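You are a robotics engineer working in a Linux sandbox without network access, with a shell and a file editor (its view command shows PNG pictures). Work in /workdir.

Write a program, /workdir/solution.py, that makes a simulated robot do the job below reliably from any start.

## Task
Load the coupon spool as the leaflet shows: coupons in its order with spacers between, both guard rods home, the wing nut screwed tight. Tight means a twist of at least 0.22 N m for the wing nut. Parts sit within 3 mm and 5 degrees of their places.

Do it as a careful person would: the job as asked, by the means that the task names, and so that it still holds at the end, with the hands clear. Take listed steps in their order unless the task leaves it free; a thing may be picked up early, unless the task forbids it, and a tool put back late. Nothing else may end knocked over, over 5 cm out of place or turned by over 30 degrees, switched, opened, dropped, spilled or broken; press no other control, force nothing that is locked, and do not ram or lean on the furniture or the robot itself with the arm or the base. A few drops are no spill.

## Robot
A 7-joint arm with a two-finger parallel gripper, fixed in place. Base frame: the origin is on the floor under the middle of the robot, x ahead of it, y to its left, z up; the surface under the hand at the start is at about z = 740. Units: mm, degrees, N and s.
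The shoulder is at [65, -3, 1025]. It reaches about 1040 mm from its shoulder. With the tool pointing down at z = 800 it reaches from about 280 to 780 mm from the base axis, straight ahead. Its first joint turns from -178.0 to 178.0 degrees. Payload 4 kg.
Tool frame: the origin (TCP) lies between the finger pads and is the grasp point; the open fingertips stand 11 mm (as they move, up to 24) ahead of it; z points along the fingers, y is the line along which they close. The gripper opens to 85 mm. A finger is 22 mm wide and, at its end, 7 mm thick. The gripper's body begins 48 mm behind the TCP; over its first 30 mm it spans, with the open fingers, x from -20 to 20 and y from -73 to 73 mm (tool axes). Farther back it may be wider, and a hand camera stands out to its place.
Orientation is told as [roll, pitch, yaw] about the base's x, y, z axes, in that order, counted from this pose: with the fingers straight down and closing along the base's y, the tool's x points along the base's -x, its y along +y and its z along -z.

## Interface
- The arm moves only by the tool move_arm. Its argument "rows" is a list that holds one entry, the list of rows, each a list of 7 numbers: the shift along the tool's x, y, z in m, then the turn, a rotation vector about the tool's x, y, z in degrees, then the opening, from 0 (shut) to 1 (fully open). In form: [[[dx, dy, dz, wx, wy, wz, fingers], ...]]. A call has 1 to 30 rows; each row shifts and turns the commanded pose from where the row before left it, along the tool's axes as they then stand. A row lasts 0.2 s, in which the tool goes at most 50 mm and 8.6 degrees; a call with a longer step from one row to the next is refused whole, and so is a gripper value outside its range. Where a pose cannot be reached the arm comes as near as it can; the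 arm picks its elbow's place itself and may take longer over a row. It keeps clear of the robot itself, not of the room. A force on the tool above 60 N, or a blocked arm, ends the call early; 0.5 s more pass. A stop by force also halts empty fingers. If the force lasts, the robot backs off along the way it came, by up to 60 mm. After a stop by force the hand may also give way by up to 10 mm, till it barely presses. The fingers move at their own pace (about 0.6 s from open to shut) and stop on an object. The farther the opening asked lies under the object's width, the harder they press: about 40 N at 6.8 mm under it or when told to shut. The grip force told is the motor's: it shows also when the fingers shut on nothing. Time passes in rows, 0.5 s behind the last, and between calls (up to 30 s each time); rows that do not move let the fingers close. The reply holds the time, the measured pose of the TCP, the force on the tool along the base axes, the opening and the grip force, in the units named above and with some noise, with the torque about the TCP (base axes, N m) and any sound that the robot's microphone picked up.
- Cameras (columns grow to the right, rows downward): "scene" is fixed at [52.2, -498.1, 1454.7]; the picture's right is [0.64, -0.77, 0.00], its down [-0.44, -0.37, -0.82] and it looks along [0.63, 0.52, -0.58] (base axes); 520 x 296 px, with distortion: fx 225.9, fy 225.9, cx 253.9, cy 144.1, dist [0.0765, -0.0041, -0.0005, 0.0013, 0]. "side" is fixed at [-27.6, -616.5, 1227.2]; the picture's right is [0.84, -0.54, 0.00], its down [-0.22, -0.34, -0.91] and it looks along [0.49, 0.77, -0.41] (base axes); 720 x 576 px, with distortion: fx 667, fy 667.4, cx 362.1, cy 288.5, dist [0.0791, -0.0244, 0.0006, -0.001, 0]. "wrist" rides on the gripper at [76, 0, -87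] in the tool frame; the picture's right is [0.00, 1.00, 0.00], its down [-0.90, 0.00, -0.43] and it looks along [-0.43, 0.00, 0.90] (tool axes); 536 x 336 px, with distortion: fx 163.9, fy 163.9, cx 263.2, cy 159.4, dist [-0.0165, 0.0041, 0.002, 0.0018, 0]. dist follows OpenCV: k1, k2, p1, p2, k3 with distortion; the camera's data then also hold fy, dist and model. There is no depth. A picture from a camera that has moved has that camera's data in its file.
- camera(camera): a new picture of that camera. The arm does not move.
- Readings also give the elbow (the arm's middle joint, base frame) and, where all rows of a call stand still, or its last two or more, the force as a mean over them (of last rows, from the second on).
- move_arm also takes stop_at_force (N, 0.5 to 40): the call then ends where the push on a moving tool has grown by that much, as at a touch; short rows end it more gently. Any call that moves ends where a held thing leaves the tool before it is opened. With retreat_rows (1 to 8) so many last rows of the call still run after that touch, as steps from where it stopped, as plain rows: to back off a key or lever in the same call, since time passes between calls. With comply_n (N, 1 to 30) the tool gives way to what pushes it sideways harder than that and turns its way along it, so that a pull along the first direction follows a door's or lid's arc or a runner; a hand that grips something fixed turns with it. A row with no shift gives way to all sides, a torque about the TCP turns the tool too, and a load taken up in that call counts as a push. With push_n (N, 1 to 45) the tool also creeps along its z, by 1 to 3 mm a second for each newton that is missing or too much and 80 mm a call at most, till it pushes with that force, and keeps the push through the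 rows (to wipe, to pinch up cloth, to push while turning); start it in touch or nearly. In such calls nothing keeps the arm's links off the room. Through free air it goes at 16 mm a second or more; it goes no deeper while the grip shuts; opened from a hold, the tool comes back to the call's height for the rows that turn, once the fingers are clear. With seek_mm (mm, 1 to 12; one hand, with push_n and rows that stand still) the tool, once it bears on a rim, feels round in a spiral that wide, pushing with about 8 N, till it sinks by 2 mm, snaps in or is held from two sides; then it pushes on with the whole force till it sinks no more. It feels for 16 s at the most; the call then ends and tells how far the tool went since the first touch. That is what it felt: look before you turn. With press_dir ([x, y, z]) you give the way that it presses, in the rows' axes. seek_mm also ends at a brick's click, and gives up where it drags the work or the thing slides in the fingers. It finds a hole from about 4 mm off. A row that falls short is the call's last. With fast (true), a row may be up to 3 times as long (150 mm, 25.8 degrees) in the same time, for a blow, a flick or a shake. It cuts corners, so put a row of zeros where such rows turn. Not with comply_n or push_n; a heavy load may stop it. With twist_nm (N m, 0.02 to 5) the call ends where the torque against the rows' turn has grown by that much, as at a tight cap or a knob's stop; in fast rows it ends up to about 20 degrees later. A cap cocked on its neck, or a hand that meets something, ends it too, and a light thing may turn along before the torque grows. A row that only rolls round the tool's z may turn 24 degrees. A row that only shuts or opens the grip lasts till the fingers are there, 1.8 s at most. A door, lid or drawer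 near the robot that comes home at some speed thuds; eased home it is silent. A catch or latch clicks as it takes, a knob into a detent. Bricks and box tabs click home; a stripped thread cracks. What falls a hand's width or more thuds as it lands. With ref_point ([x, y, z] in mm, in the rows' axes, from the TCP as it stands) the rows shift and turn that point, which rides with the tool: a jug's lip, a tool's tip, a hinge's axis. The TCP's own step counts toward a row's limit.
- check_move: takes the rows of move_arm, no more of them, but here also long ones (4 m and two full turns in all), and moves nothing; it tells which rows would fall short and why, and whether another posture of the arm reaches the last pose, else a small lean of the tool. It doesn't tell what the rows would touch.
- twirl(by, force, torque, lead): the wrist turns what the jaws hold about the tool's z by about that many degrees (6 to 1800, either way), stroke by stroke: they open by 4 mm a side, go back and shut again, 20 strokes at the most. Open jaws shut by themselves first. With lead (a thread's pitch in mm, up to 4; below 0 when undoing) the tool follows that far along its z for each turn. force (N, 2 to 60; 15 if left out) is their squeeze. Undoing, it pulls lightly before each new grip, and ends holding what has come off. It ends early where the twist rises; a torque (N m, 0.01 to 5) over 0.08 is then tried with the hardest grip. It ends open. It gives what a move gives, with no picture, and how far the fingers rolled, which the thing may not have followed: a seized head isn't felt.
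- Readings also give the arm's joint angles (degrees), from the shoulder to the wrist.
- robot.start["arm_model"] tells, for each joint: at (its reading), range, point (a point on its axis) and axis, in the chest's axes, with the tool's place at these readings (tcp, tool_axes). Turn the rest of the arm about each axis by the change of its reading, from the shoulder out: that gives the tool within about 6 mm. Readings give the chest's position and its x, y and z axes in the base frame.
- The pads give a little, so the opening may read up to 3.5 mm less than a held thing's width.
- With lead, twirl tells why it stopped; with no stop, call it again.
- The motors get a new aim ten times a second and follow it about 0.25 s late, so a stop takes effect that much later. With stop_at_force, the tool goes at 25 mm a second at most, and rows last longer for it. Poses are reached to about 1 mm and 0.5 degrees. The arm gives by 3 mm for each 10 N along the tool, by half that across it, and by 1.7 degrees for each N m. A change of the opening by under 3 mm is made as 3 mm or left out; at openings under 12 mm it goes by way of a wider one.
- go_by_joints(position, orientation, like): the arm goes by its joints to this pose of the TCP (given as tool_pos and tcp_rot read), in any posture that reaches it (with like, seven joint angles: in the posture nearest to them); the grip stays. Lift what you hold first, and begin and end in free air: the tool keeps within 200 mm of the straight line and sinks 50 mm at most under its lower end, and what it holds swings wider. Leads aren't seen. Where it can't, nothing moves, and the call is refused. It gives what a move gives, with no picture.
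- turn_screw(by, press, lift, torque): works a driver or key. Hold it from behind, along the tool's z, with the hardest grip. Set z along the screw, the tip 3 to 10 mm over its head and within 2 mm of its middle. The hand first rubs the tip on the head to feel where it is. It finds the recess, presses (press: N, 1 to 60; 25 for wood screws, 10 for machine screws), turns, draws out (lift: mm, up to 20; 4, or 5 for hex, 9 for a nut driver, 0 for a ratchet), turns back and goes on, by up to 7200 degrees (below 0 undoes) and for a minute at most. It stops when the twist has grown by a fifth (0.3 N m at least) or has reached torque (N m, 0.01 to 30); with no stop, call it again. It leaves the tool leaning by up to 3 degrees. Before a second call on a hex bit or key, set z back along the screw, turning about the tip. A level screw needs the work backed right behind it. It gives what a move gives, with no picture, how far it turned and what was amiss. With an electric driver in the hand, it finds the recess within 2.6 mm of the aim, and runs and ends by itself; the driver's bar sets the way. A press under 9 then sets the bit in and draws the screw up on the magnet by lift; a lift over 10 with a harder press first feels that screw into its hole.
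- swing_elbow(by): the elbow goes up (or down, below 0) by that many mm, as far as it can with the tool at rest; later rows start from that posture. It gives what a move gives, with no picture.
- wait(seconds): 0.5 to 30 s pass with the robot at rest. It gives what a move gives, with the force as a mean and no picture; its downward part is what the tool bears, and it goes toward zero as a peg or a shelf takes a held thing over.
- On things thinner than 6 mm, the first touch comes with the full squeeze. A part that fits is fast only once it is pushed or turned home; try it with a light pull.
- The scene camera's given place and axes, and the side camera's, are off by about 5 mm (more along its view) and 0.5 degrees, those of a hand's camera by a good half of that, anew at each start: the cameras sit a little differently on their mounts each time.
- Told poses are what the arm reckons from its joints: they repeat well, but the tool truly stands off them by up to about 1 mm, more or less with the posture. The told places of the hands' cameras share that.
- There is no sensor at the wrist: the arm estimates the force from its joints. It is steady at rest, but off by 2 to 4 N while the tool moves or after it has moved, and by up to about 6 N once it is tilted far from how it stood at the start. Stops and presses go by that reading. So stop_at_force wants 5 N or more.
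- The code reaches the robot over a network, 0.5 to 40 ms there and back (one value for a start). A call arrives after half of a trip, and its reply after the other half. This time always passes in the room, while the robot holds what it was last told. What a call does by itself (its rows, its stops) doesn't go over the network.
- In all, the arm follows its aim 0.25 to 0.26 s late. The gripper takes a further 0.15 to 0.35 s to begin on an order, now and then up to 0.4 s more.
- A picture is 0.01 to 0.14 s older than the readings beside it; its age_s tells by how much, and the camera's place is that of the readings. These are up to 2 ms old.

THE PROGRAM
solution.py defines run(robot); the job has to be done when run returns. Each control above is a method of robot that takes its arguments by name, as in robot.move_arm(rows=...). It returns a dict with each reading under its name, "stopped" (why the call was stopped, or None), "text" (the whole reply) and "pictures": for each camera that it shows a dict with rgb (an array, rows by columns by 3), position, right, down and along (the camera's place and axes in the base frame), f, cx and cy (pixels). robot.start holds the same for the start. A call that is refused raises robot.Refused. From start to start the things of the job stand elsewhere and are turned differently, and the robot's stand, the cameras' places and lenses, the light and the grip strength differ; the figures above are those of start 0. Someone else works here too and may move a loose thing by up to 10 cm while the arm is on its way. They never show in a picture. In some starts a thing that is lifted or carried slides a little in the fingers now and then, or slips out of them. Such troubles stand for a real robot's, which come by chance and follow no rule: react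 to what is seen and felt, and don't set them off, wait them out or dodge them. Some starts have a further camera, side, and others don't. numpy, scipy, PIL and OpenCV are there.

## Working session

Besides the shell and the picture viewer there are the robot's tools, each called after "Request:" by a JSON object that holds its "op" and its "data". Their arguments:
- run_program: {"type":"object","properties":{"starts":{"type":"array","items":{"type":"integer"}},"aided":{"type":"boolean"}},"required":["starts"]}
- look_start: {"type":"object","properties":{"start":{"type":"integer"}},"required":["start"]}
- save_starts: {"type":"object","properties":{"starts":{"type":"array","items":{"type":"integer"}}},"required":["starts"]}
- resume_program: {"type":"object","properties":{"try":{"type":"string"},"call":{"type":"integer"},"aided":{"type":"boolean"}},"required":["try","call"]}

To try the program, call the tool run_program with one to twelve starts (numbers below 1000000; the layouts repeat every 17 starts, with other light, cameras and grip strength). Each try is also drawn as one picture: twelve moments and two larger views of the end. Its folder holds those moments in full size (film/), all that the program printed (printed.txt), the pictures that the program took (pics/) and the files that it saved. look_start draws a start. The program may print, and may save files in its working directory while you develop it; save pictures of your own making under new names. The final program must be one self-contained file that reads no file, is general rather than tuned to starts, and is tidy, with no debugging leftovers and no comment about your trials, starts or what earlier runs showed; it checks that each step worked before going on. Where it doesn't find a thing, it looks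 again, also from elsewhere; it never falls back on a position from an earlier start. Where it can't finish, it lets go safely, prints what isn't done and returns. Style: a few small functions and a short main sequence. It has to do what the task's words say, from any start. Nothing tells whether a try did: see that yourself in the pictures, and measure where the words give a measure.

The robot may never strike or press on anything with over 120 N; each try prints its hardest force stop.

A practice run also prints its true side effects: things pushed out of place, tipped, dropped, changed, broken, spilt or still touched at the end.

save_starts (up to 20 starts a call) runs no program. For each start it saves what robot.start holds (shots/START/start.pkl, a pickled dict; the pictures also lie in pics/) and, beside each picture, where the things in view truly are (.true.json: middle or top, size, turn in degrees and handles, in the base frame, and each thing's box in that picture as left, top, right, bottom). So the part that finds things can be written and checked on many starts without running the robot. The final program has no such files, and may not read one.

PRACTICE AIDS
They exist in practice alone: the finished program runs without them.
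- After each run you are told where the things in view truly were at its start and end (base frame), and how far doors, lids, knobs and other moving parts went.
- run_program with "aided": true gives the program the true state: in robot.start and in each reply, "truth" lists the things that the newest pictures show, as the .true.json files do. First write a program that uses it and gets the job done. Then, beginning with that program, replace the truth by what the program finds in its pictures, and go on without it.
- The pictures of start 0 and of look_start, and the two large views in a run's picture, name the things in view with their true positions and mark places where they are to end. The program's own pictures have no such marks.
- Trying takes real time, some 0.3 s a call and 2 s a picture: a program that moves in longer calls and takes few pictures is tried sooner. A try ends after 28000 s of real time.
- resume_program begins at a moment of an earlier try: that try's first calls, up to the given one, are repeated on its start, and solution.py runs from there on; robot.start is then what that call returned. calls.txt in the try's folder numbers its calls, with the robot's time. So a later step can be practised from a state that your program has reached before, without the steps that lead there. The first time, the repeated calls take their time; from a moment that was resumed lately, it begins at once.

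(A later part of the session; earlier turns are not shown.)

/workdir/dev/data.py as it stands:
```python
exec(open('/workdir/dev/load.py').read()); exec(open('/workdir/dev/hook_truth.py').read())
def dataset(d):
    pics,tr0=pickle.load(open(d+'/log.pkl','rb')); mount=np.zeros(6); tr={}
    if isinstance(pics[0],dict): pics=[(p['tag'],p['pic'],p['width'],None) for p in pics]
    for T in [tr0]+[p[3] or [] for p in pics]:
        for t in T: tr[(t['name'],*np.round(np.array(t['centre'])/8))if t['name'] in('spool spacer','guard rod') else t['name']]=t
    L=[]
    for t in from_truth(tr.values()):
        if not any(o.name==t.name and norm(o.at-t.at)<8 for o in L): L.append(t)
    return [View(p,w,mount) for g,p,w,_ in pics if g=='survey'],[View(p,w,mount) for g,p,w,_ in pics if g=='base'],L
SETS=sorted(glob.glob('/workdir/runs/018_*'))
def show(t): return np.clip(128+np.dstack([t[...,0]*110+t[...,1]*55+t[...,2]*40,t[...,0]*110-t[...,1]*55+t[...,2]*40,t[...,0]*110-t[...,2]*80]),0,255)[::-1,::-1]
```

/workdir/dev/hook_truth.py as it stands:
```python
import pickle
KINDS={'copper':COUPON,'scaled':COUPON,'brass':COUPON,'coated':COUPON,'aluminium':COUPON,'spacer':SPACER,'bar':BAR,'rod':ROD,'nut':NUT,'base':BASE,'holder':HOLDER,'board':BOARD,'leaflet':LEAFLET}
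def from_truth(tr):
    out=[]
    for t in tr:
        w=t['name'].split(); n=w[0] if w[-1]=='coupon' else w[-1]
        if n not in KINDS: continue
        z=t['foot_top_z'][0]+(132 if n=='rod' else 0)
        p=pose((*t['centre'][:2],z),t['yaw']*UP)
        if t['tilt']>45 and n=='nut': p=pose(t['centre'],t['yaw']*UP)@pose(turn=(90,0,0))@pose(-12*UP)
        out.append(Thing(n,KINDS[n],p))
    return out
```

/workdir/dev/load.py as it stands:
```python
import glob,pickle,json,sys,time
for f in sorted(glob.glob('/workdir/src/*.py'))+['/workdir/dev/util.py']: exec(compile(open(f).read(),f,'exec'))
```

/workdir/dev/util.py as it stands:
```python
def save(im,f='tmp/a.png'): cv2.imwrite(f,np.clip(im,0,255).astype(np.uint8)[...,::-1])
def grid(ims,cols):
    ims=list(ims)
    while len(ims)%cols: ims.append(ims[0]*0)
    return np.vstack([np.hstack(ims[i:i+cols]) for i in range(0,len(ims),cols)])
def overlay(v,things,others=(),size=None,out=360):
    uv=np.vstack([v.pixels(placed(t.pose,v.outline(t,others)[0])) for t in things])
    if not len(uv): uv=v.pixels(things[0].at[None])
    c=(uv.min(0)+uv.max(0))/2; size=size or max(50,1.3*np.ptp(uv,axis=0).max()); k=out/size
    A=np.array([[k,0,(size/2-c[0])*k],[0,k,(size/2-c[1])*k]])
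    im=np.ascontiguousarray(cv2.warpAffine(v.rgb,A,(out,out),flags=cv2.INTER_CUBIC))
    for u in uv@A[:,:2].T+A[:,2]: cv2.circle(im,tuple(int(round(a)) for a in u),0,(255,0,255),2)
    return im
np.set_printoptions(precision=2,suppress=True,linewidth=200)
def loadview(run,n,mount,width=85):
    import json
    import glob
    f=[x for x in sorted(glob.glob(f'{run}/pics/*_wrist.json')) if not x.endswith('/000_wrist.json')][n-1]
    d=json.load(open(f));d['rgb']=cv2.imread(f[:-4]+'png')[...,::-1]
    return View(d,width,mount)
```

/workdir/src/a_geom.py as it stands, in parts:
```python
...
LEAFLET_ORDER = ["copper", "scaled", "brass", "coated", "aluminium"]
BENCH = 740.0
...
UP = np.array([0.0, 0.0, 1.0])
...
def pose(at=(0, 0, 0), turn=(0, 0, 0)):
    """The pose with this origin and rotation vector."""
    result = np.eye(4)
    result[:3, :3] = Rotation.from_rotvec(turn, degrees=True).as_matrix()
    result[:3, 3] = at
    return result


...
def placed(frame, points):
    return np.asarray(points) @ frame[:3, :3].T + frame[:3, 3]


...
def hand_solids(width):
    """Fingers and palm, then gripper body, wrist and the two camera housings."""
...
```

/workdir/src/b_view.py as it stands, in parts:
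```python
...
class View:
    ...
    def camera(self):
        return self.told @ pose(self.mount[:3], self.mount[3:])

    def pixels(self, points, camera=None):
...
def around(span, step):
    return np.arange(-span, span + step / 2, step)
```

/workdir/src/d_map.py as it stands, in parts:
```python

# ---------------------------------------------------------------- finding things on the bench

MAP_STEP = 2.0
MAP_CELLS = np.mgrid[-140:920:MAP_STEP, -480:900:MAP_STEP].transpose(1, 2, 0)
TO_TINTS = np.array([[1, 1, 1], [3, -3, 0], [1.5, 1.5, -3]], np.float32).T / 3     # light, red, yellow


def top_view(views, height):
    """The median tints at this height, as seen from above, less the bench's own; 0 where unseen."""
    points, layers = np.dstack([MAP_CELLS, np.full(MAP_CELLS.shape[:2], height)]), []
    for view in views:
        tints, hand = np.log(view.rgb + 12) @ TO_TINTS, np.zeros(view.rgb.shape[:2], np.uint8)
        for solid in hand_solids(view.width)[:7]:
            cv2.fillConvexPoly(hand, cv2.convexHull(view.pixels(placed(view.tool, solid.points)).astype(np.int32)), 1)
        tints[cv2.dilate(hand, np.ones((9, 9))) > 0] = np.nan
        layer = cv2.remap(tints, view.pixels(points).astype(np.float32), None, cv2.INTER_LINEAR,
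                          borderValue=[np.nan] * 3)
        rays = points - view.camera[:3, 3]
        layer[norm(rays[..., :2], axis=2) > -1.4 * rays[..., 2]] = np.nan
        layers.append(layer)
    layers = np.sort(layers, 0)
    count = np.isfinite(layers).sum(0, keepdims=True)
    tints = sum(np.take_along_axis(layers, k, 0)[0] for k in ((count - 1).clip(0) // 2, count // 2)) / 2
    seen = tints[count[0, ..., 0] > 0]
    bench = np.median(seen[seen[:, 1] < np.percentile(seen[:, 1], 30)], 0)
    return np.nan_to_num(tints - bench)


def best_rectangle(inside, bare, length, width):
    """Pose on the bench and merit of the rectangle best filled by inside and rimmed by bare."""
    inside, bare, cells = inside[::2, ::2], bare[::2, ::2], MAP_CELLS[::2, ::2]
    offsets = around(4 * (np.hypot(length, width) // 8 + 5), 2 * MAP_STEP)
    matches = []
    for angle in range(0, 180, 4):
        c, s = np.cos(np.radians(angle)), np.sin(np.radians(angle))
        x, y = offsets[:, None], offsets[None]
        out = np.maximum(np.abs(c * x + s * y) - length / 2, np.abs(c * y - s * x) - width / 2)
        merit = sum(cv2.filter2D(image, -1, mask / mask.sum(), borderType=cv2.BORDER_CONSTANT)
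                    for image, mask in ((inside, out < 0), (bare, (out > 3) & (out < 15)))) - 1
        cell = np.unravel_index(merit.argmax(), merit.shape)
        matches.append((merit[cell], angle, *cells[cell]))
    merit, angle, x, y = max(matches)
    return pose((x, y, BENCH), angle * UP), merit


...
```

View /workdir/tmp/a.png

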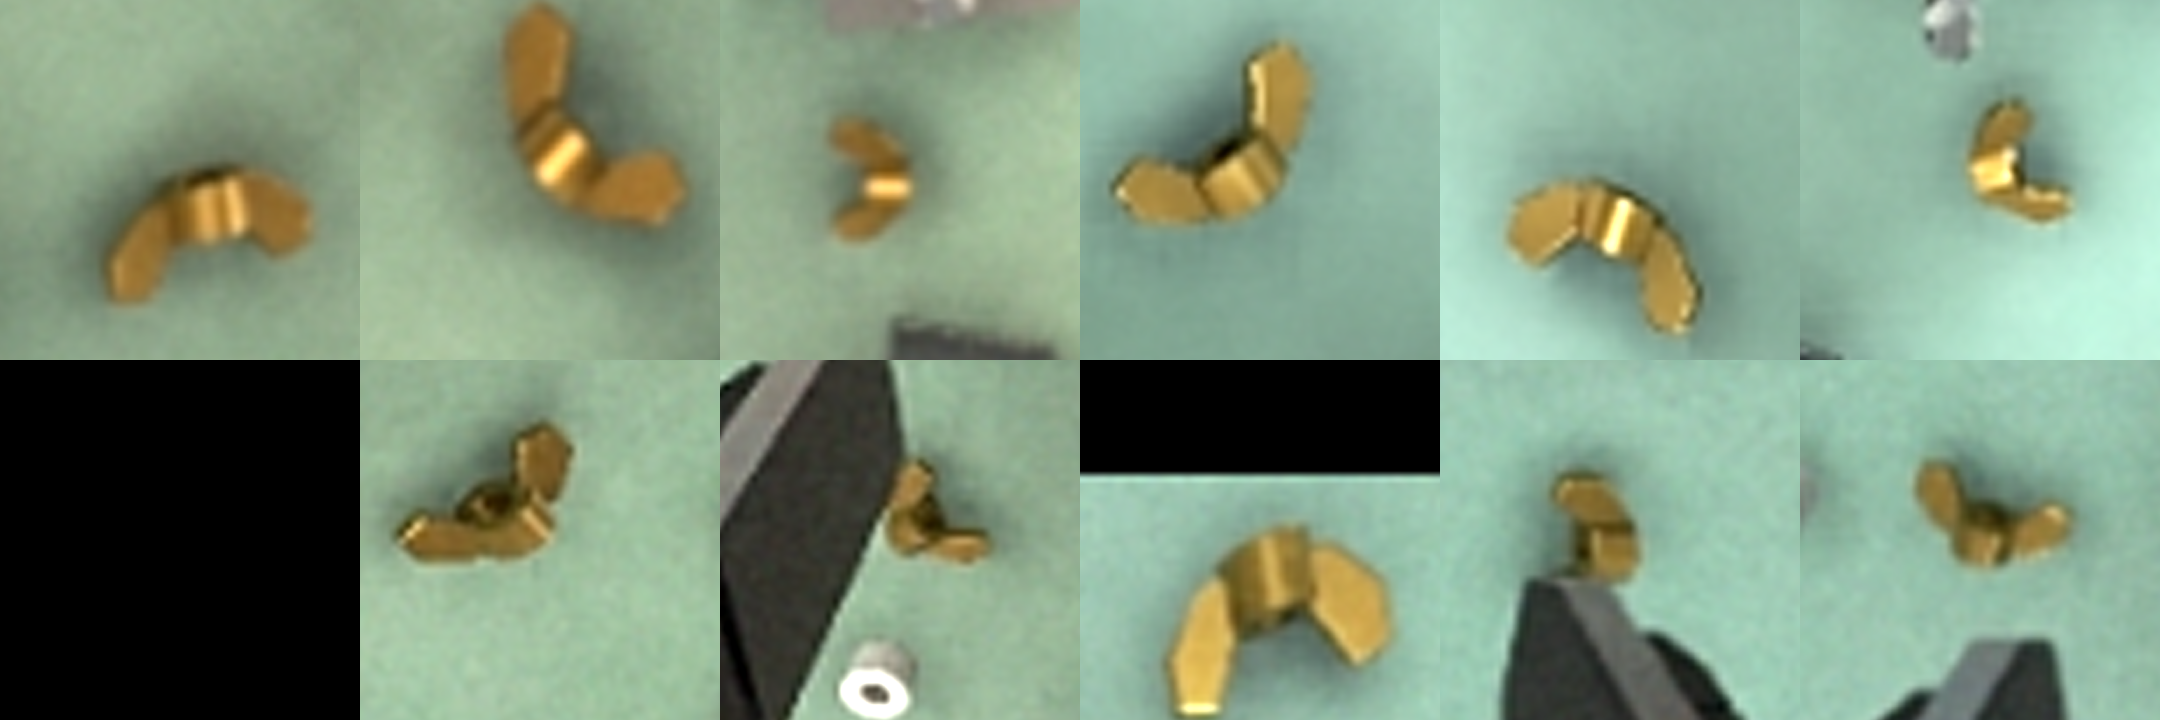

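```bash
cd /workdir && python3 - <<'E'
s=open('src/d_map.py').read()
a=s.index('def top_view'); b=s.index('def best_rectangle')
top=s[a:b]
new='''
# ---------------------------------------------------------------- finding things on the bench

MAP_STEP = 2.5
MAP_CELLS = np.mgrid[-100:920:MAP_STEP, -480:900:MAP_STEP].transpose(1, 2, 0)
TO_TINTS = np.array([[0.4, 0.4, 0.4], [3, -3, 0], [1.5, 1.5, -3]], np.float32).T / 3     # light, red, yellow
PALETTE = {"bench": (-0.02, 0, 0), "grey": (-0.05, 0.16, -0.04), "white": (0.12, 0.16, -0.03),
           "black": (-0.22, 0.16, -0.04), "red": (-0.12, 1.15, 0.55), "orange": (-0.04, 0.62, 0.7),
           "yellow": (-0.06, 0.24, 0.42), "green": (-0.02, -0.4, 0.08)}
COLOURS = {"copper": "orange", "scaled": "black", "brass": "yellow", "coated": "green", "aluminium": "white",
           "spacer": "white", "bar": "red", "nut": "yellow", "rod": "black"}


def top_view(views, height):
    """The median tints at this height, as seen from above, less the bench's own."""
    points, layers = np.dstack([MAP_CELLS, np.full(MAP_CELLS.shape[:2], height)]), []
    for view in views:
        tints, hand = np.log(view.rgb + 12) @ TO_TINTS, np.zeros(view.rgb.shape[:2], np.uint8)
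        for solid in hand_solids(view.width)[:7]:
            cv2.fillConvexPoly(hand, cv2.convexHull(view.pixels(placed(view.tool, solid.points)).astype(np.int32)), 1)
        tints[cv2.dilate(hand, np.ones((9, 9))) > 0] = np.nan
        layer = cv2.remap(tints, view.pixels(points).astype(np.float32), None, cv2.INTER_LINEAR,
                          borderValue=[np.nan] * 3)
        rays = points - view.camera[:3, 3]
        layer[norm(rays[..., :2], axis=2) > -1.4 * rays[..., 2]] = np.nan
        layers.append(layer)
    layers = np.sort(layers, 0)
    count = np.isfinite(layers).sum(0, keepdims=True)
    tints = sum(np.take_along_axis(layers, k, 0)[0] for k in ((count - 1).clip(0) // 2, count // 2)) / 2
    seen = tints[count[0, ..., 0] > 0]
    return tints - np.median(seen[seen[:, 1] < np.percentile(seen[:, 1], 30)], 0)


def colour_map(views):
    """Masks of the palette's colours on the bench, seen from above; "any" marks all but bare bench."""
    tints = top_view(views, BENCH + 15)
    nearest = np.nan_to_num(norm(tints[:, :, None] - np.float32(list(PALETTE.values())), axis=3), nan=9).argmin(2)
    bare = np.uint8((nearest == 0) & np.isfinite(tints[..., 0]))
    outlines = cv2.findContours(cv2.erode(bare, np.ones((5, 5))), cv2.RETR_EXTERNAL, cv2.CHAIN_APPROX_SIMPLE)[0]
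    top = cv2.fillConvexPoly(np.zeros_like(bare), cv2.convexHull(max(outlines, key=cv2.contourArea)), 1)
    masks = {name: np.float32(top * (nearest == i)) for i, name in enumerate(PALETTE)}
    return {**masks, "bench": np.float32(bare), "any": np.float32(top * (nearest > 0))}


def match_outline(inside, outside, length, width=0):
    """Pose and merit of the rectangle, or without width the circle, that best parts inside from outside."""
    x, y = np.meshgrid(*[around(MAP_STEP * (np.hypot(length, width) // (2 * MAP_STEP) + 6), MAP_STEP)] * 2,
                       indexing="ij")
    matches = []
    for angle in range(0, 180 if width else 1, 4):
        c, s = np.cos(np.radians(angle)), np.sin(np.radians(angle))
        out = np.maximum(np.abs(c * x + s * y) - length / 2, np.abs(c * y - s * x) - width / 2)
        out = out if width else np.hypot(x, y) - length / 2
        merit = sum(cv2.filter2D(mask, -1, band / band.sum(), borderType=cv2.BORDER_CONSTANT)
                    for mask, band in ((inside, np.abs(out + 5) < 4), (outside, np.abs(out - 7) < 4))) - 1
        cell = np.unravel_index(merit.argmax(), merit.shape)
        matches.append((merit[cell], angle, *MAP_CELLS[cell]))
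    merit, angle, x, y = max(matches)
    return pose((x, y, BENCH), angle * UP), merit


def blank(masks, frame, length, width):
    """Rubs a rectangle out of the masks, so that what lies there is not found twice."""
    own = placed(inv(frame), np.dstack([MAP_CELLS, np.zeros(MAP_CELLS.shape[:2])]))
    for name in masks.keys() - {"bench"}:
        masks[name][(np.abs(own[..., 0]) < length / 2) & (np.abs(own[..., 1]) < width / 2)] = 0
'''
open('src/d_map.py','w').write(new)
E
cat > tmp/t.py <<'E'
exec(open('dev/data.py').read())
ims=[]
def rep(n,p,m,L,off=0):
    c=[t for t in L if t.name==n]
    if not c: return f'{n[:4]} {m:.2f} ?'
    e=min(norm((placed(t.pose,(0,0,8 if n=='nut' else 0))-p[:3,3])[:2]) for t in c)
    return f'{n[:4]} {m:.2f} {e:.0f}'
for d in SETS+sorted(glob.glob('runs/006_*')):
    S,B,L=dataset(d); t0=time.time(); M=colour_map(S); o=[]
    col={'bench':(90,140,110),'grey':(110,110,110),'white':(255,255,255),'black':(20,20,20),'red':(255,0,0),'orange':(255,128,0),'yellow':(255,255,0),'green':(0,255,0)}
    ims.append(sum(M[k][...,None]*np.array(c) for k,c in col.items())[::-1,::-1])
    p,m=match_outline(M['white']+M['grey']*.5,M['bench'],420,20)
    if (p[:3,1]@p[:3,3])<0: p=p@pose(turn=180*UP)
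    p=p@pose((0,85,0)); o.append(rep('leaflet',p,m,L)); blank(M,p@pose((0,100,0)),560,400)
    for n,l,w in (('board',240,160),('base',160,84),('holder',114,60)):
        p,m=match_outline(M['any'],M['bench'],l,w); o.append(rep(n,p,m,L))
        if n!='board': blank(M,p,l+14,w+14)
    p,m=match_outline(M['red'],M['bench'],152,32); o.append(rep('bar',p,m,L)); blank(M,p,162,42)
    for n in LEAFLET_ORDER+['spacer']*6+['nut']*2:
        D={'spacer':23,'nut':20}.get(n,48); c=M[COLOURS[n]]
        p,m=match_outline(c,1-c if D>30 else M['bench'],D); o.append(rep(n,p,m,L)); blank(M,p,D+8+20*(n=='nut'),D+8+20*(n=='nut'))
    print(d[-2:],' | '.join(o),round(time.time()-t0,1))
save(grid(ims[:12],4))
E
python3 tmp/t.py
```

```text
24 leaf 0.30 ? | boar 0.96 2 | base 1.00 6 | hold 0.58 8 | bar 0.58 2 | copp 0.98 9 | scal 0.73 7 | bras 0.72 13 | coat 1.00 11 | alum 0.97 15 | spac 0.92 6 | spac 0.92 4 | spac 0.90 5 | spac 0.88 6 | spac 0.86 5 | spac 0.52 266 | nut 0.78 2 | nut 0.22 690 4.2
25 leaf 0.36 ? | boar 0.88 6 | base 0.99 5 | hold 0.65 7 | bar 0.57 4 | copp 0.98 4 | scal 0.71 5 | bras 0.51 455 | coat 1.00 6 | alum 1.00 8 | spac 0.93 2 | spac 0.92 2 | spac 0.90 1 | spac 0.90 3 | spac 0.88 3 | spac 0.51 494 | nut 0.04 588 | nut 0.00 590 4.2
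26 leaf 0.35 14 | boar 0.79 6 | base 0.98 5 | hold 0.61 9 | bar 0.51 4 | copp 0.97 1 | scal 0.69 2 | bras 0.57 0 | coat 1.00 0 | alum 1.00 2 | spac 0.94 4 | spac 0.92 6 | spac 0.90 2 | spac 0.88 5 | spac 0.87 2 | spac 0.61 236 | nut 0.73 6 | nut 0.13 23 4.2
27 leaf 0.28 9 | boar 0.92 0 | base 0.97 3 | hold 0.61 2 | bar 0.15 5 | copp 0.99 2 | scal 0.96 2 | bras 0.89 3 | coat 1.00 4 | alum 0.92 8 | spac 0.97 4 | spac 0.95 4 | spac 0.90 2 | spac 0.90 2 | spac 0.88 2 | spac 0.58 330 | nut 0.78 2 | nut 0.13 618 4.3
28 leaf 0.33 9 | boar 0.91 4 | base 1.00 4 | hold 0.91 2 | bar 0.55 3 | copp 0.91 2 | scal 0.70 1 | bras 0.84 4 | coat 0.97 5 | alum 0.97 9 | spac 0.91 4 | spac 0.89 4 | spac 0.88 4 | spac 0.86 4 | spac 0.85 5 | spac 0.62 256 | nut 0.73 5 | nut 0.21 698 4.4
29 leaf 0.26 8 | boar 0.91 2 | base 0.99 3 | hold 0.69 1 | bar 0.54 2 | copp 0.90 6 | scal 0.75 1 | bras 0.75 7 | coat 0.98 9 | alum 0.95 11 | spac 0.94 1 | spac 0.93 3 | spac 0.90 2 | spac 0.89 2 | spac 0.87 2 | spac 0.62 270 | nut 0.86 3 | nut 0.06 359 4.4
30 leaf 0.29 5 | boar 0.91 4 | base 0.99 5 | hold 0.58 17 | bar 0.48 5 | copp 0.98 4 | scal 0.60 5 | bras 0.88 4 | coat 1.00 6 | alum 1.00 9 | spac 0.92 5 | spac 0.90 5 | spac 0.88 5 | spac 0.85 5 | spac 0.85 7 | spac 0.00 367 | nut 0.70 8 | nut 0.00 534 4.3
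31 leaf 0.24 ? | boar 0.88 5 | base 0.99 0 | hold 0.60 7 | bar 0.50 2 | copp 1.00 3 | scal 0.73 5 | bras 0.56 8 | coat 1.00 3 | alum 0.99 7 | spac 0.94 3 | spac 0.90 3 | spac 0.90 2 | spac 0.88 2 | spac 0.86 4 | spac 0.53 589 | nut 0.74 18 | nut 0.23 12 4.0
32 leaf 0.36 10 | boar 0.95 6 | base 1.00 2 | hold 0.62 7 | bar 0.63 3 | copp 0.91 3 | scal 0.66 9 | bras 0.45 5 | coat 0.99 4 | alum 0.98 8 | spac 0.90 2 | spac 0.90 2 | spac 0.87 2 | spac 0.83 3 | spac 0.82 2 | spac 0.54 280 | nut 0.60 5 | nut 0.20 462 4.1
33 leaf 0.33 7 | boar 0.96 7 | base 1.00 6 | hold 0.69 9 | bar 0.55 4 | copp 0.90 8 | scal 0.73 7 | bras 0.81 9 | coat 0.99 10 | alum 0.96 10 | spac 0.87 4 | spac 0.86 5 | spac 0.85 5 | spac 0.79 5 | spac 0.78 3 | spac 0.59 220 | nut 0.74 4 | nut 0.19 596 4.0
34 leaf 0.33 12 | boar 0.96 5 | base 0.99 5 | hold 0.90 4 | bar 0.58 6 | copp 0.96 4 | scal 0.86 2 | bras 0.89 4 | coat 0.94 5 | alum 0.99 5 | spac 0.90 6 | spac 0.87 5 | spac 0.86 5 | spac 0.86 4 | spac 0.83 5 | spac 0.70 536 | nut 0.74 4 | nut 0.12 389 4.1
18 leaf 0.23 ? | boar 0.76 8 | base 0.91 3 | hold 0.58 ? | bar 0.45 4 | copp 0.80 4 | scal 0.65 6 | bras 0.84 3 | coat 1.00 2 | alum 1.00 4 | spac 0.94 6 | spac 0.94 5 | spac 0.90 3 | spac 0.88 5 | spac 0.81 7 | spac 0.58 261 | nut 0.88 9 | nut 0.24 604 4.2
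19 leaf 0.44 ? | boar 0.84 ? | base 0.97 4 | hold 0.82 2 | bar 0.70 7 | copp 1.00 4 | scal 0.73 4 | bras 0.61 4 | coat 1.00 4 | alum 0.99 5 | spac 0.88 5 | spac 0.82 9 | spac 0.80 3 | spac 0.75 6 | spac 0.74 6 | spac 0.40 255 | nut 0.19 6 | nut 0.00 538 4.1
20 leaf 0.34 ? | boar 0.85 ? | base 0.97 1 | hold 0.72 5 | bar 0.50 2 | copp 0.98 4 | scal 0.95 2 | bras 0.55 4 | coat 0.97 4 | alum 0.76 4 | spac 0.97 2 | spac 0.96 2 | spac 0.96 3 | spac 0.93 2 | spac 0.86 2 | spac 0.67 575 | nut 0.82 1 | nut 0.18 664 4.2
21 leaf 0.36 ? | boar 0.92 5 | base 0.99 2 | hold 0.73 ? | bar 0.42 2 | copp 0.51 6 | scal 0.79 3 | bras 0.90 3 | coat 0.84 3 | alum 0.85 6 | spac 0.92 1 | spac 0.91 4 | spac 0.91 2 | spac 0.91 2 | spac 0.90 3 | spac 0.59 323 | nut 0.87 6 | nut 0.08 483 4.1
22 leaf 0.31 ? | boar 0.96 2 | base 0.99 4 | hold 0.57 ? | bar 0.50 3 | copp 0.84 2 | scal 0.71 2 | bras 0.80 8 | coat 0.93 6 | alum 0.97 9 | spac 0.95 4 | spac 0.93 2 | spac 0.90 2 | spac 0.90 2 | spac 0.86 3 | spac 0.48 307 | nut 0.76 6 | nut 0.19 502 4.1
23 leaf 0.30 11 | boar 0.85 ? | base 0.99 2 | hold 0.70 ? | bar 0.59 3 | copp 1.00 2 | scal 0.82 1 | bras 0.46 2 | coat 0.98 1 | alum 1.00 6 | spac 0.95 2 | spac 0.93 2 | spac 0.89 1 | spac 0.84 2 | spac 0.80 1 | spac 0.57 518 | nut 0.82 3 | nut 0.00 378 4.1
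```

View /workdir/tmp/a.png

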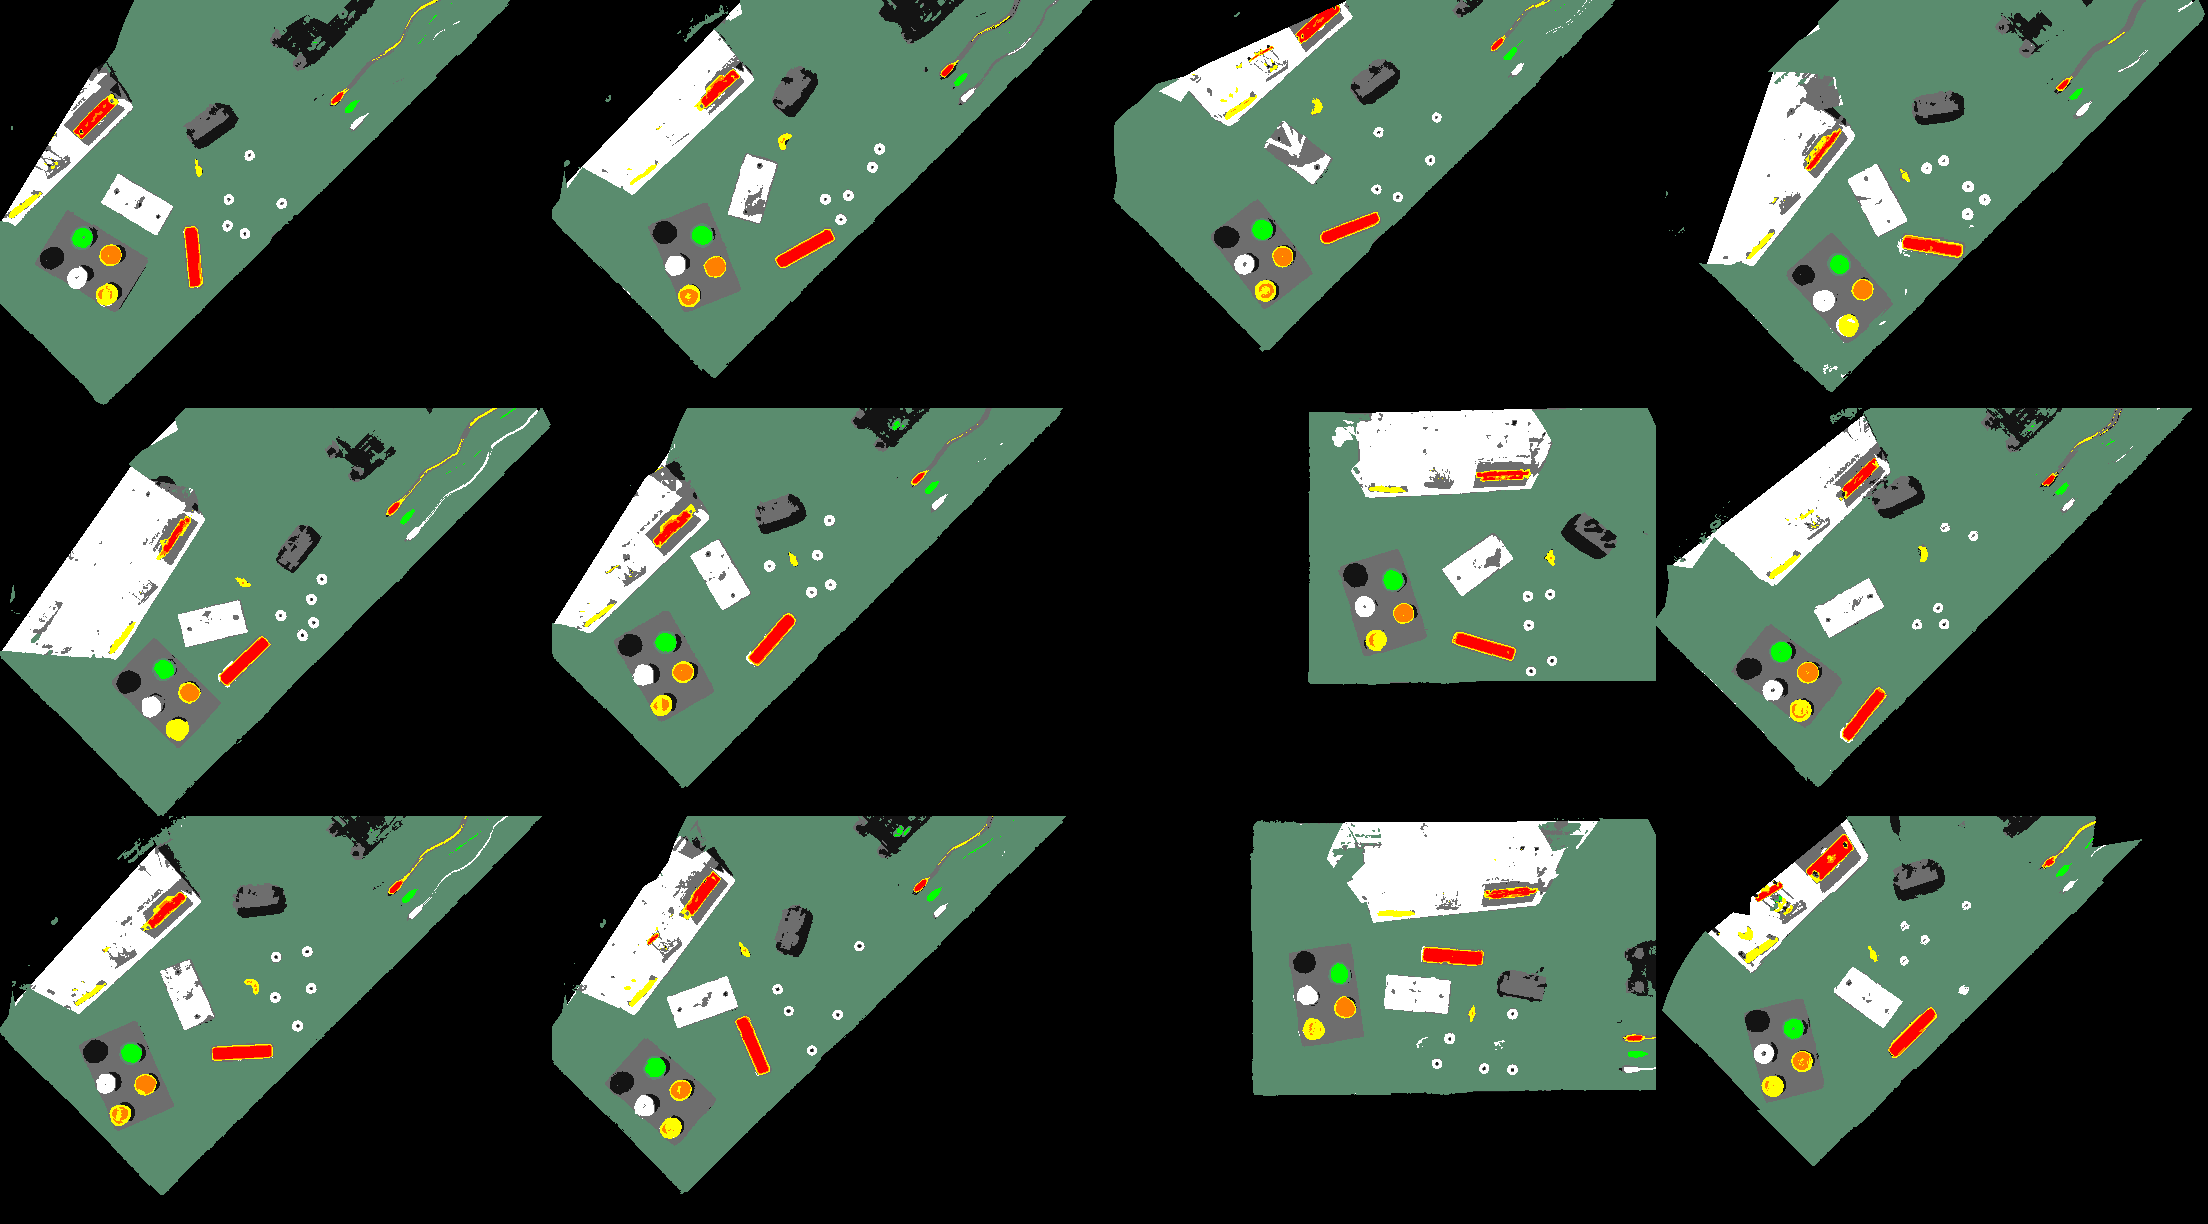

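```bash
cd /workdir && for r in 011 012 015; do echo "== $r"; awk '/^def run/{p=1} p' runs/${r}_start0/solution.py | cut -c1-220; head -c 2200 runs/${r}_start0/printed.txt; done
```

```text
== 011
def run(robot):
    cell=load_state(Counted(robot),'/workdir/runs/010_start0/state_nut.pkl'); arm=cell.arm
    try:
        above=pose((POST+14)*UP)
        fetch(cell,'nut',turned(cell.base.pose@above,15))
        az=bearing(cell.base.at-SHOULDER)
        above=pose((POST+14)*UP,(az+90-bearing(cell.base.pose[:3,0]))*UP)
        if to_polar(cell.base.pose@above@inv(cell.held.pose))[3]<0: above=above@pose(turn=180*UP)
        hover(cell,above,360)
        save_state(cell,'hover')
        print('held',numbers(cell.held.pose))
        arm.feel(raised(arm.aim,-25),6); brief(arm,'touch'); arm.look()
        print('nut bottom',(arm.tool@cell.held.pose)[:3,3]-cell.base.at)
        for k in range(3):
            path=[arm.aim@pose(turn=a*UP) for a in (15,30,45,60)]
            arm.follow(path,push_n=5); print(arm.reading['text'].replace('\n',' | ')[:400]); arm.aim=arm.tool
        arm.look()
        save_state(cell,'turned')
    except Trouble as e: print('TROUBLE',e)
    finally: dump()
  q pic1 nut 0.92 [425.55 -26.39 740.     0.    -0.    -4.94] in tool [-12.68  -0.91 117.34]
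  q pic2 nut 0.80 [425.78 -26.38 739.98   0.    -0.    -5.61] in tool [-4.97 -0.93 59.63]
  mv {'stop_at_force': 7} None off [ 0.5   0.68 -0.3  -0.11 -0.2   0.08] F [0.1, -0.2, -0.1] T [0.11, 0.09, -0.14] w 34.5 0.0 j [  4  34  11 130 -33  11  31] 345.6
  q pic3 nut 0.75 [485.56  77.67 915.89  -0.18  -0.06 105.13] in tool [-1.98  0.22 28.32]
  q pic3 base 0.92 [475.05 111.72 739.05   0.     0.   -95.23] in tool [  9.47  -2.02 208.33]
  q pic4 nut 0.79 [476.04 111.54 907.99  -0.24  -0.09 105.03] in tool [-1.99  0.19 28.33]
  q pic4 base 1.00 [475.16 111.2  739.02   0.     0.   -95.21] in tool [-24.81  -1.63 195.75]
STATE hover call 250
held [  -1.99    0.19   28.33 -179.45    0.38  -12.3 ]
  mv {'stop_at_force': 6} None off [-0.32 -0.38  0.18 -0.11 -0.02  0.27] F [-1.1, -0.1, -0.3] T [-0.04, 0.11, 0.04] w 17.7 40.3 j [ 16  25   9 102 -14  55 106] 358.7
touch [475.2, 109.0, 911.1] F [-1.1, -0.1, -0.3] T [-0.04, 0.11, 0.04] w 17.7 40.3 358.7 None
nut bottom [ -0.16  -0.32 143.74]
  mv {'push_n': 5} None off [-0.18  0.58  0.82 -0.79 -0.06 -0.41] F [-1.7, -2.5, 2.4] T [-0.11, -0.19, 0.03] w 18.0 39.9 j [ 25  26  22 102 -20  56  52] 360.8
time: 360.8 | tool_pos: [475.7, 108.9, 910.4] | tcp_rot: [-5.9, 4.0, -134.9] | wrist_force: [-1.7, -2.5, 2.4] | wrist_torque: [-0.11, -0.19, 0.03] | width: 18.0 | grip_force: 39.9 | joint angles: [25.1, 25.7, 22.1, 102.5, -20.0, 56.0, 52.0] | elbow: [230.1, 73.0, 1403.1] | joints allow a turn about the tool's z of: [270.0, -200.0] | chest position: [-0.1, -0.2, 1024.8] | chest axes: [[1.0, 0.0, 0.
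  mv {'push_n': 5} None off [ 0.7   0.67  0.19  0.09 -0.47  0.33] F [-3.3, -2.9, 3.4] T [-0.11, 0.09, 0.02] w 18.3 40.5 j [ 34  28  35 102 -27  59  -1] 363.0
time: 363.0 | tool_pos: [476.2, 108.1, 910.1] | tcp_rot: [-6.5, -3.6, 165.2] | wrist_force: [-3.3, -2.9, 3.4] | wrist_torque: [-0.11, 0.09, 0.02] | width: 18.3 | grip_force: 40.5 | joint angles: [33.5, 27.7, 35.1, 102.5, -26.9, 58.9, -1.4] | elbow: [230.1, 105.1, 1394.9] | joints allow a turn about the tool's z of: [210.0, -260.0] | chest position: [-0.1, -0.2, 1024.8] | chest axes: [[1.0, 0.0,== 012
def run(robot):
    cell=load_state(Counted(robot),'/workdir/runs/011_start0/state_hover.pkl'); arm=cell.arm
    try:
        start=arm.aim
        arm.feel(raised(arm.aim,-34),8); print('nut bottom',(arm.tool@cell.held.pose)[:3,3]-cell.base.at)
        nut=let_go(cell); arm.slide(start)
        nut.pose=pose(cell.base.at+142*UP,bearing(nut.pose[:3,0])*UP)
        h=heading_of(start)
        arm.opening=54
        arm.slide(raised(grip_pose(nut,h,0),30)); v=arm.look()
        fit([nut],[v],cell.things,np.array([.3,.3,3,1,1,5])); quality(nut,[v],cell.things)
        h=h+wrap(bearing(nut.pose[:3,0])-h,180)
        g=grip_pose(nut,h,0); arm.feel(g)
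        cell.fitted[nut]=inv(cell.base.pose)@nut.pose
        save_state(cell,'grip')
        for k in range(20):
            arm.set_opening(8); brief(arm,f'grip{k}')
            s=arm.follow([g@pose(min(a/20,1.5)*UP,a*UP) for a in range(15,181,15)],twist_nm=0.3); brief(arm,'turned')
            if s: print(arm.reading['text'].replace('\n',' | '))
            arm.set_opening(54)
            if s: break
            g=raised(g,-0.6)
            arm.follow([g@pose(turn=a*UP) for a in range(160,-1,-20)]+[g])
            v=arm.look(); fit([nut],[v],cell.things,np.array([1,1,3,1,1,5])); quality(nut,[v],cell.things)
        arm.slide(raised(arm.aim,40)); arm.look()
    except Trouble as e: print('TROUBLE',e)
    finally: dump()
  mv {'stop_at_force': 8} stopped in row 7: the force on the tool changed by as much as was asked; the commanded pose now lies on the row's line, as far along as the tool got off [ 0.81 -0.39 -8.75 -0.1  -0.02  0.17] F [0.8, 0.4, 0.4] T [0.02, 0.17, 0.01] w 17.7 39.9 j [ 15  25   9 102 -14  55 106] 358.8
nut bottom [ -0.16  -0.42 143.74]
  q pic1 nut 0.73 [474.98 111.17 883.19   0.08  -0.43 104.89] in tool [ 0.24 -0.6  54.73]
  mv {'stop_at_force': 7} None off [-0.59  0.51  0.24  0.1   0.1  -0.11] F [0.8, -0.1, 0.1] T [0.06, 0.13, 0.0] w 54.3 0.2 j [ 22  25  11 102  -6  54  96] 364.3
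STATE grip call 256
grip0 [474.8, 110.7, 909.7] F [-1.6, -0.7, 0.7] T [0.05, 0.26, -0.01] w 17.7 31.7 365.6 None
  mv {'twist_nm': 0.3} None off [ 0.67  0.34 -0.76 -0.1  -0.1  -0.01] F [-1.5, -1.8, 0.2] T [0.15, 0.21, 0.05] w 17.7 32.2 j [ 54  34  59 103 -34  62 -57] 368.9
turned [474.8, 110.4, 909.1] F [-1.5, -1.8, 0.2] T [0.15, 0.21, 0.05] w 17.7 32.2 368.9 None
  q pic2 nut 0.65 [475.32 111.34 883.1   -0.22  -0.96 105.69] in tool [ 0.67 -0.48 26.15]
grip1 [474.6, 110.9, 909.1] F [-2.6, -0.2, 0.4] T [-0.04, 0.13, -0.08] w 17.7 32.1 374.4 None
  mv {'twist_nm': 0.3} None off [ 0.58  0.32 -0.66 -0.    0.    0.19] F [-4.9, -1.9, 2.2] T [0.1, -0.13, 0.01] w 17.7 32.1 j [ 50  32  52 103 -29  60 -62] 377.3
turned [474.8, 110.5, 908.4] F [-4.9, -1.9, 2.2] T [0.1, -0.13, 0.01] w 17.7 32.1 377.3 None
  q pic3 nut 0.72 [475.09 111.56 883.19  -0.91  -0.29 105.25] in tool [ 0.28 -1.   25.14]
grip2 [474.5, 111.2, 908.3] F [-2.5, -0.2, -0.3] T [0.02, 0.11, 0.0] w 17.7 31.4 383.3 None
  mv {'twist_nm': 0.3} None off [ 1.18  0.37 -0.46  0.2   0.    0.59] F [-2.3, -3.6, 1.0] T [-0.01, 0.24, -0.01] w 17.7 31.1 j [ 50  32  53 104 -29  59 -62] 386.3
turned [474.9, 109.9, 907.6] F [-2.3, -3.6, 1.0] T [-0.01, 0.24, -0.01] w 17.7 31.1 386.3 None
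  q pic4 nut 0.72 [475.11 112.03 883.55  -1.32  -0.42 105.37] in tool [ 0.53 -0.94 24.61]
grip3 [474.6, 111.6, 907.9] F [-2.0, -1.8, 0.0] T [0.29, 0.1, 0.02] w 17.7 32.2 392.1 None
  mv {'twist_nm': 0.3} None off [ 1.47  0.45 -0.46  0.1  -0.1   0.29] F [-2.2, -2.5, 1.3] T [-0.03, 0.18, -0.08] w 17.7 32.2 j [ 50  32  52 103 -29  59 -61] 395.1
turned [474.9, 109.6== 015
def run(robot):
    def tr():
        r=robot.camera(camera='side')
        return [(t['centre'][2] if 'nut' in t['name'] else '',t['yaw']) for t in r['truth'] if t['name'] in('wing nut','top bar','spool base')]
    def mv(t,rows,**k):
        r=robot.move_arm(rows=[rows],**k)
        if t: print(t,r['tool_pos'][2],r['tcp_rot'][2],'Fz',r['wrist_force'][2],'Tz',r['wrist_torque'][2],'w',r['width'],(r['stopped'] or '')[:30],tr(),[l for l in r['text'].split('\n') if 'sound' in l or 'hear' in l])
        return r
    O=54/85
    mv('up',[[0,0,-0.03,0,0,0,O]])
    for d,roll in ((.04,0),(.14,0),(.26,0),(.04,3),(.14,3),(.04,10)):
        n=30 if roll<10 else 15
        a=robot.move_arm(rows=[[[0,0,-d/1000,0,0,roll,O]]*n])['tool_pos'][2]
        b=robot.move_arm(rows=[[[0,0,-d/1000,0,0,-roll,O]]*n])['tool_pos'][2]
        c=robot.move_arm(rows=[[[0,0,2*n*d/1000,0,0,0,O]]])['tool_pos'][2]
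        print(d,roll,'want',n*d,a,b,c)
    z=c
    mv('down',[[0,0,(z-911)/1000,0,0,0,O]])
    for k in range(22):
        mv('',[[0,0,0,0,0,0,0]])
        r=mv(f'turn{k}' if k>8 else '',[[0,0,0,0,0,15,0]]*12,twist_nm=.2)
        if r['stopped']: break
        mv('',[[0,0,0,0,0,0,O]]);mv('',[[0,0,0,0,0,-20,O]]*9+[[0,0,.0006*(k<11),0,0,0,O]])
    for k in range(14):
        mv(f'more{k}',[[0,0,0,0,0,3,0]]*2+[[0,0,0,0,0,0,0]]*3)
    mv('open',[[0,0,0,0,0,0,O]])
    mv('up',[[0,0,-.02,0,0,0,O]]*2); robot.camera(camera='wrist')
up 940.5 -75.0 Fz -1.7 Tz 0.02 w 54.3  [('', -95.0), ('', -95.0), (895.0, 104.0)] []
0.04 0 want 1.2 940.0 940.0 937.8
0.14 0 want 4.2 941.1 944.1 935.3
0.26 0 want 7.800000000000001 944.4 953.0 937.3
0.04 3 want 1.2 937.6 937.8 935.2
0.14 3 want 4.2 938.2 940.9 932.9
0.04 10 want 0.6 932.8 932.8 931.8
down 911.0 -75.1 Fz 0.4 Tz -0.06 w 54.3  [('', -95.0), ('', -95.0), (895.0, 104.0)] []
turn9 904.7 104.5 Fz -0.7 Tz -0.13 w 17.7  [('', -95.0), ('', -95.0), (889.0, 103.0)] []
turn10 904.3 104.6 Fz -1.1 Tz -0.02 w 17.7  [('', -95.0), ('', -95.0), (888.0, -77.0)] []
turn11 903.6 105.2 Fz -1.1 Tz -0.15 w 17.7 stopped in row 12: the torque  [('', -95.0), ('', -96.0), (888.0, 105.0)] []
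more0 903.6 100.0 Fz 1.0 Tz 0.07 w 17.7  [('', -95.0), ('', -96.0), (888.0, 100.0)] []
more1 903.6 93.7 Fz -0.7 Tz 0.09 w 17.7  [('', -95.0), ('', -96.0), (887.0, 95.0)] []
more2 903.6 88.1 Fz -0.9 Tz -0.01 w 17.7  [('', -95.0), ('', -96.0), (887.0, 90.0)] []
more3 903.5 82.2 Fz -0.6 Tz 0.18 w 17.7  [('', -95.0), ('', -96.0), (887.0, 85.0)] []
more4 903.5 76.0 Fz -1.0 Tz 0.12 w 18.0  [('', -95.0), ('', -96.0), (887.0, 80.0)] []
more5 903.5 69.9 Fz 0.5 Tz 0.07 w 18.0  [('', -95.0), ('', -96.0), (887.0, 78.0)] []
more6 903.5 63.8 Fz 0.3 Tz 0.16 w 18.0  [('', -95.0), ('', -97.0), (887.0, 78.0)] []
more7 903.5 57.7 Fz -1.2 Tz 0.01 w 17.7  [('', -95.0), ('', -97.0), (887.0, 78.0)] []
more8 903.5 51.9 Fz -1.2 Tz 0.12 w 17.7  [('', -95.0), ('', -97.0), (887.0, 77.0)] []
more9 903.5 46.1 Fz -1.2 Tz 0.05 w 18.0  [('', -95.0), ('', -97.0), (887.0, 75.0)] []
more10 903.5 40.2 Fz 0.1 Tz 0.09 w 18.0  [('', -95.0), ('', -97.0), (887.0, 69.0)] []
more11 903.5 34.0 Fz -0.3 Tz 0.22 w 18.0  [('', -95.0), ('', -97.0), (887.0, 63.0)] []
more12 903.4 28.3 Fz -0.7 Tz -0.11 w 18.0  [('', -95.0), ('', -97.0), (887.0, 58.0)] []
more13 903.4 22.2 Fz -1.3 Tz 0.24 w 18.0  [('', -95.0), ('', -97.0), (887.0, 52.0)] []
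open 903.4 21.7 Fz -1.3 Tz -0.03 w 54.3  [('', -95.0), ('', -97.0), (887.0, 52.0)] []
up 943.8 21.7 Fz -2.5 Tz -0.09 w 54.3  [('', -95.0), ('', -97.0), (887.0, 52.0)] []
```

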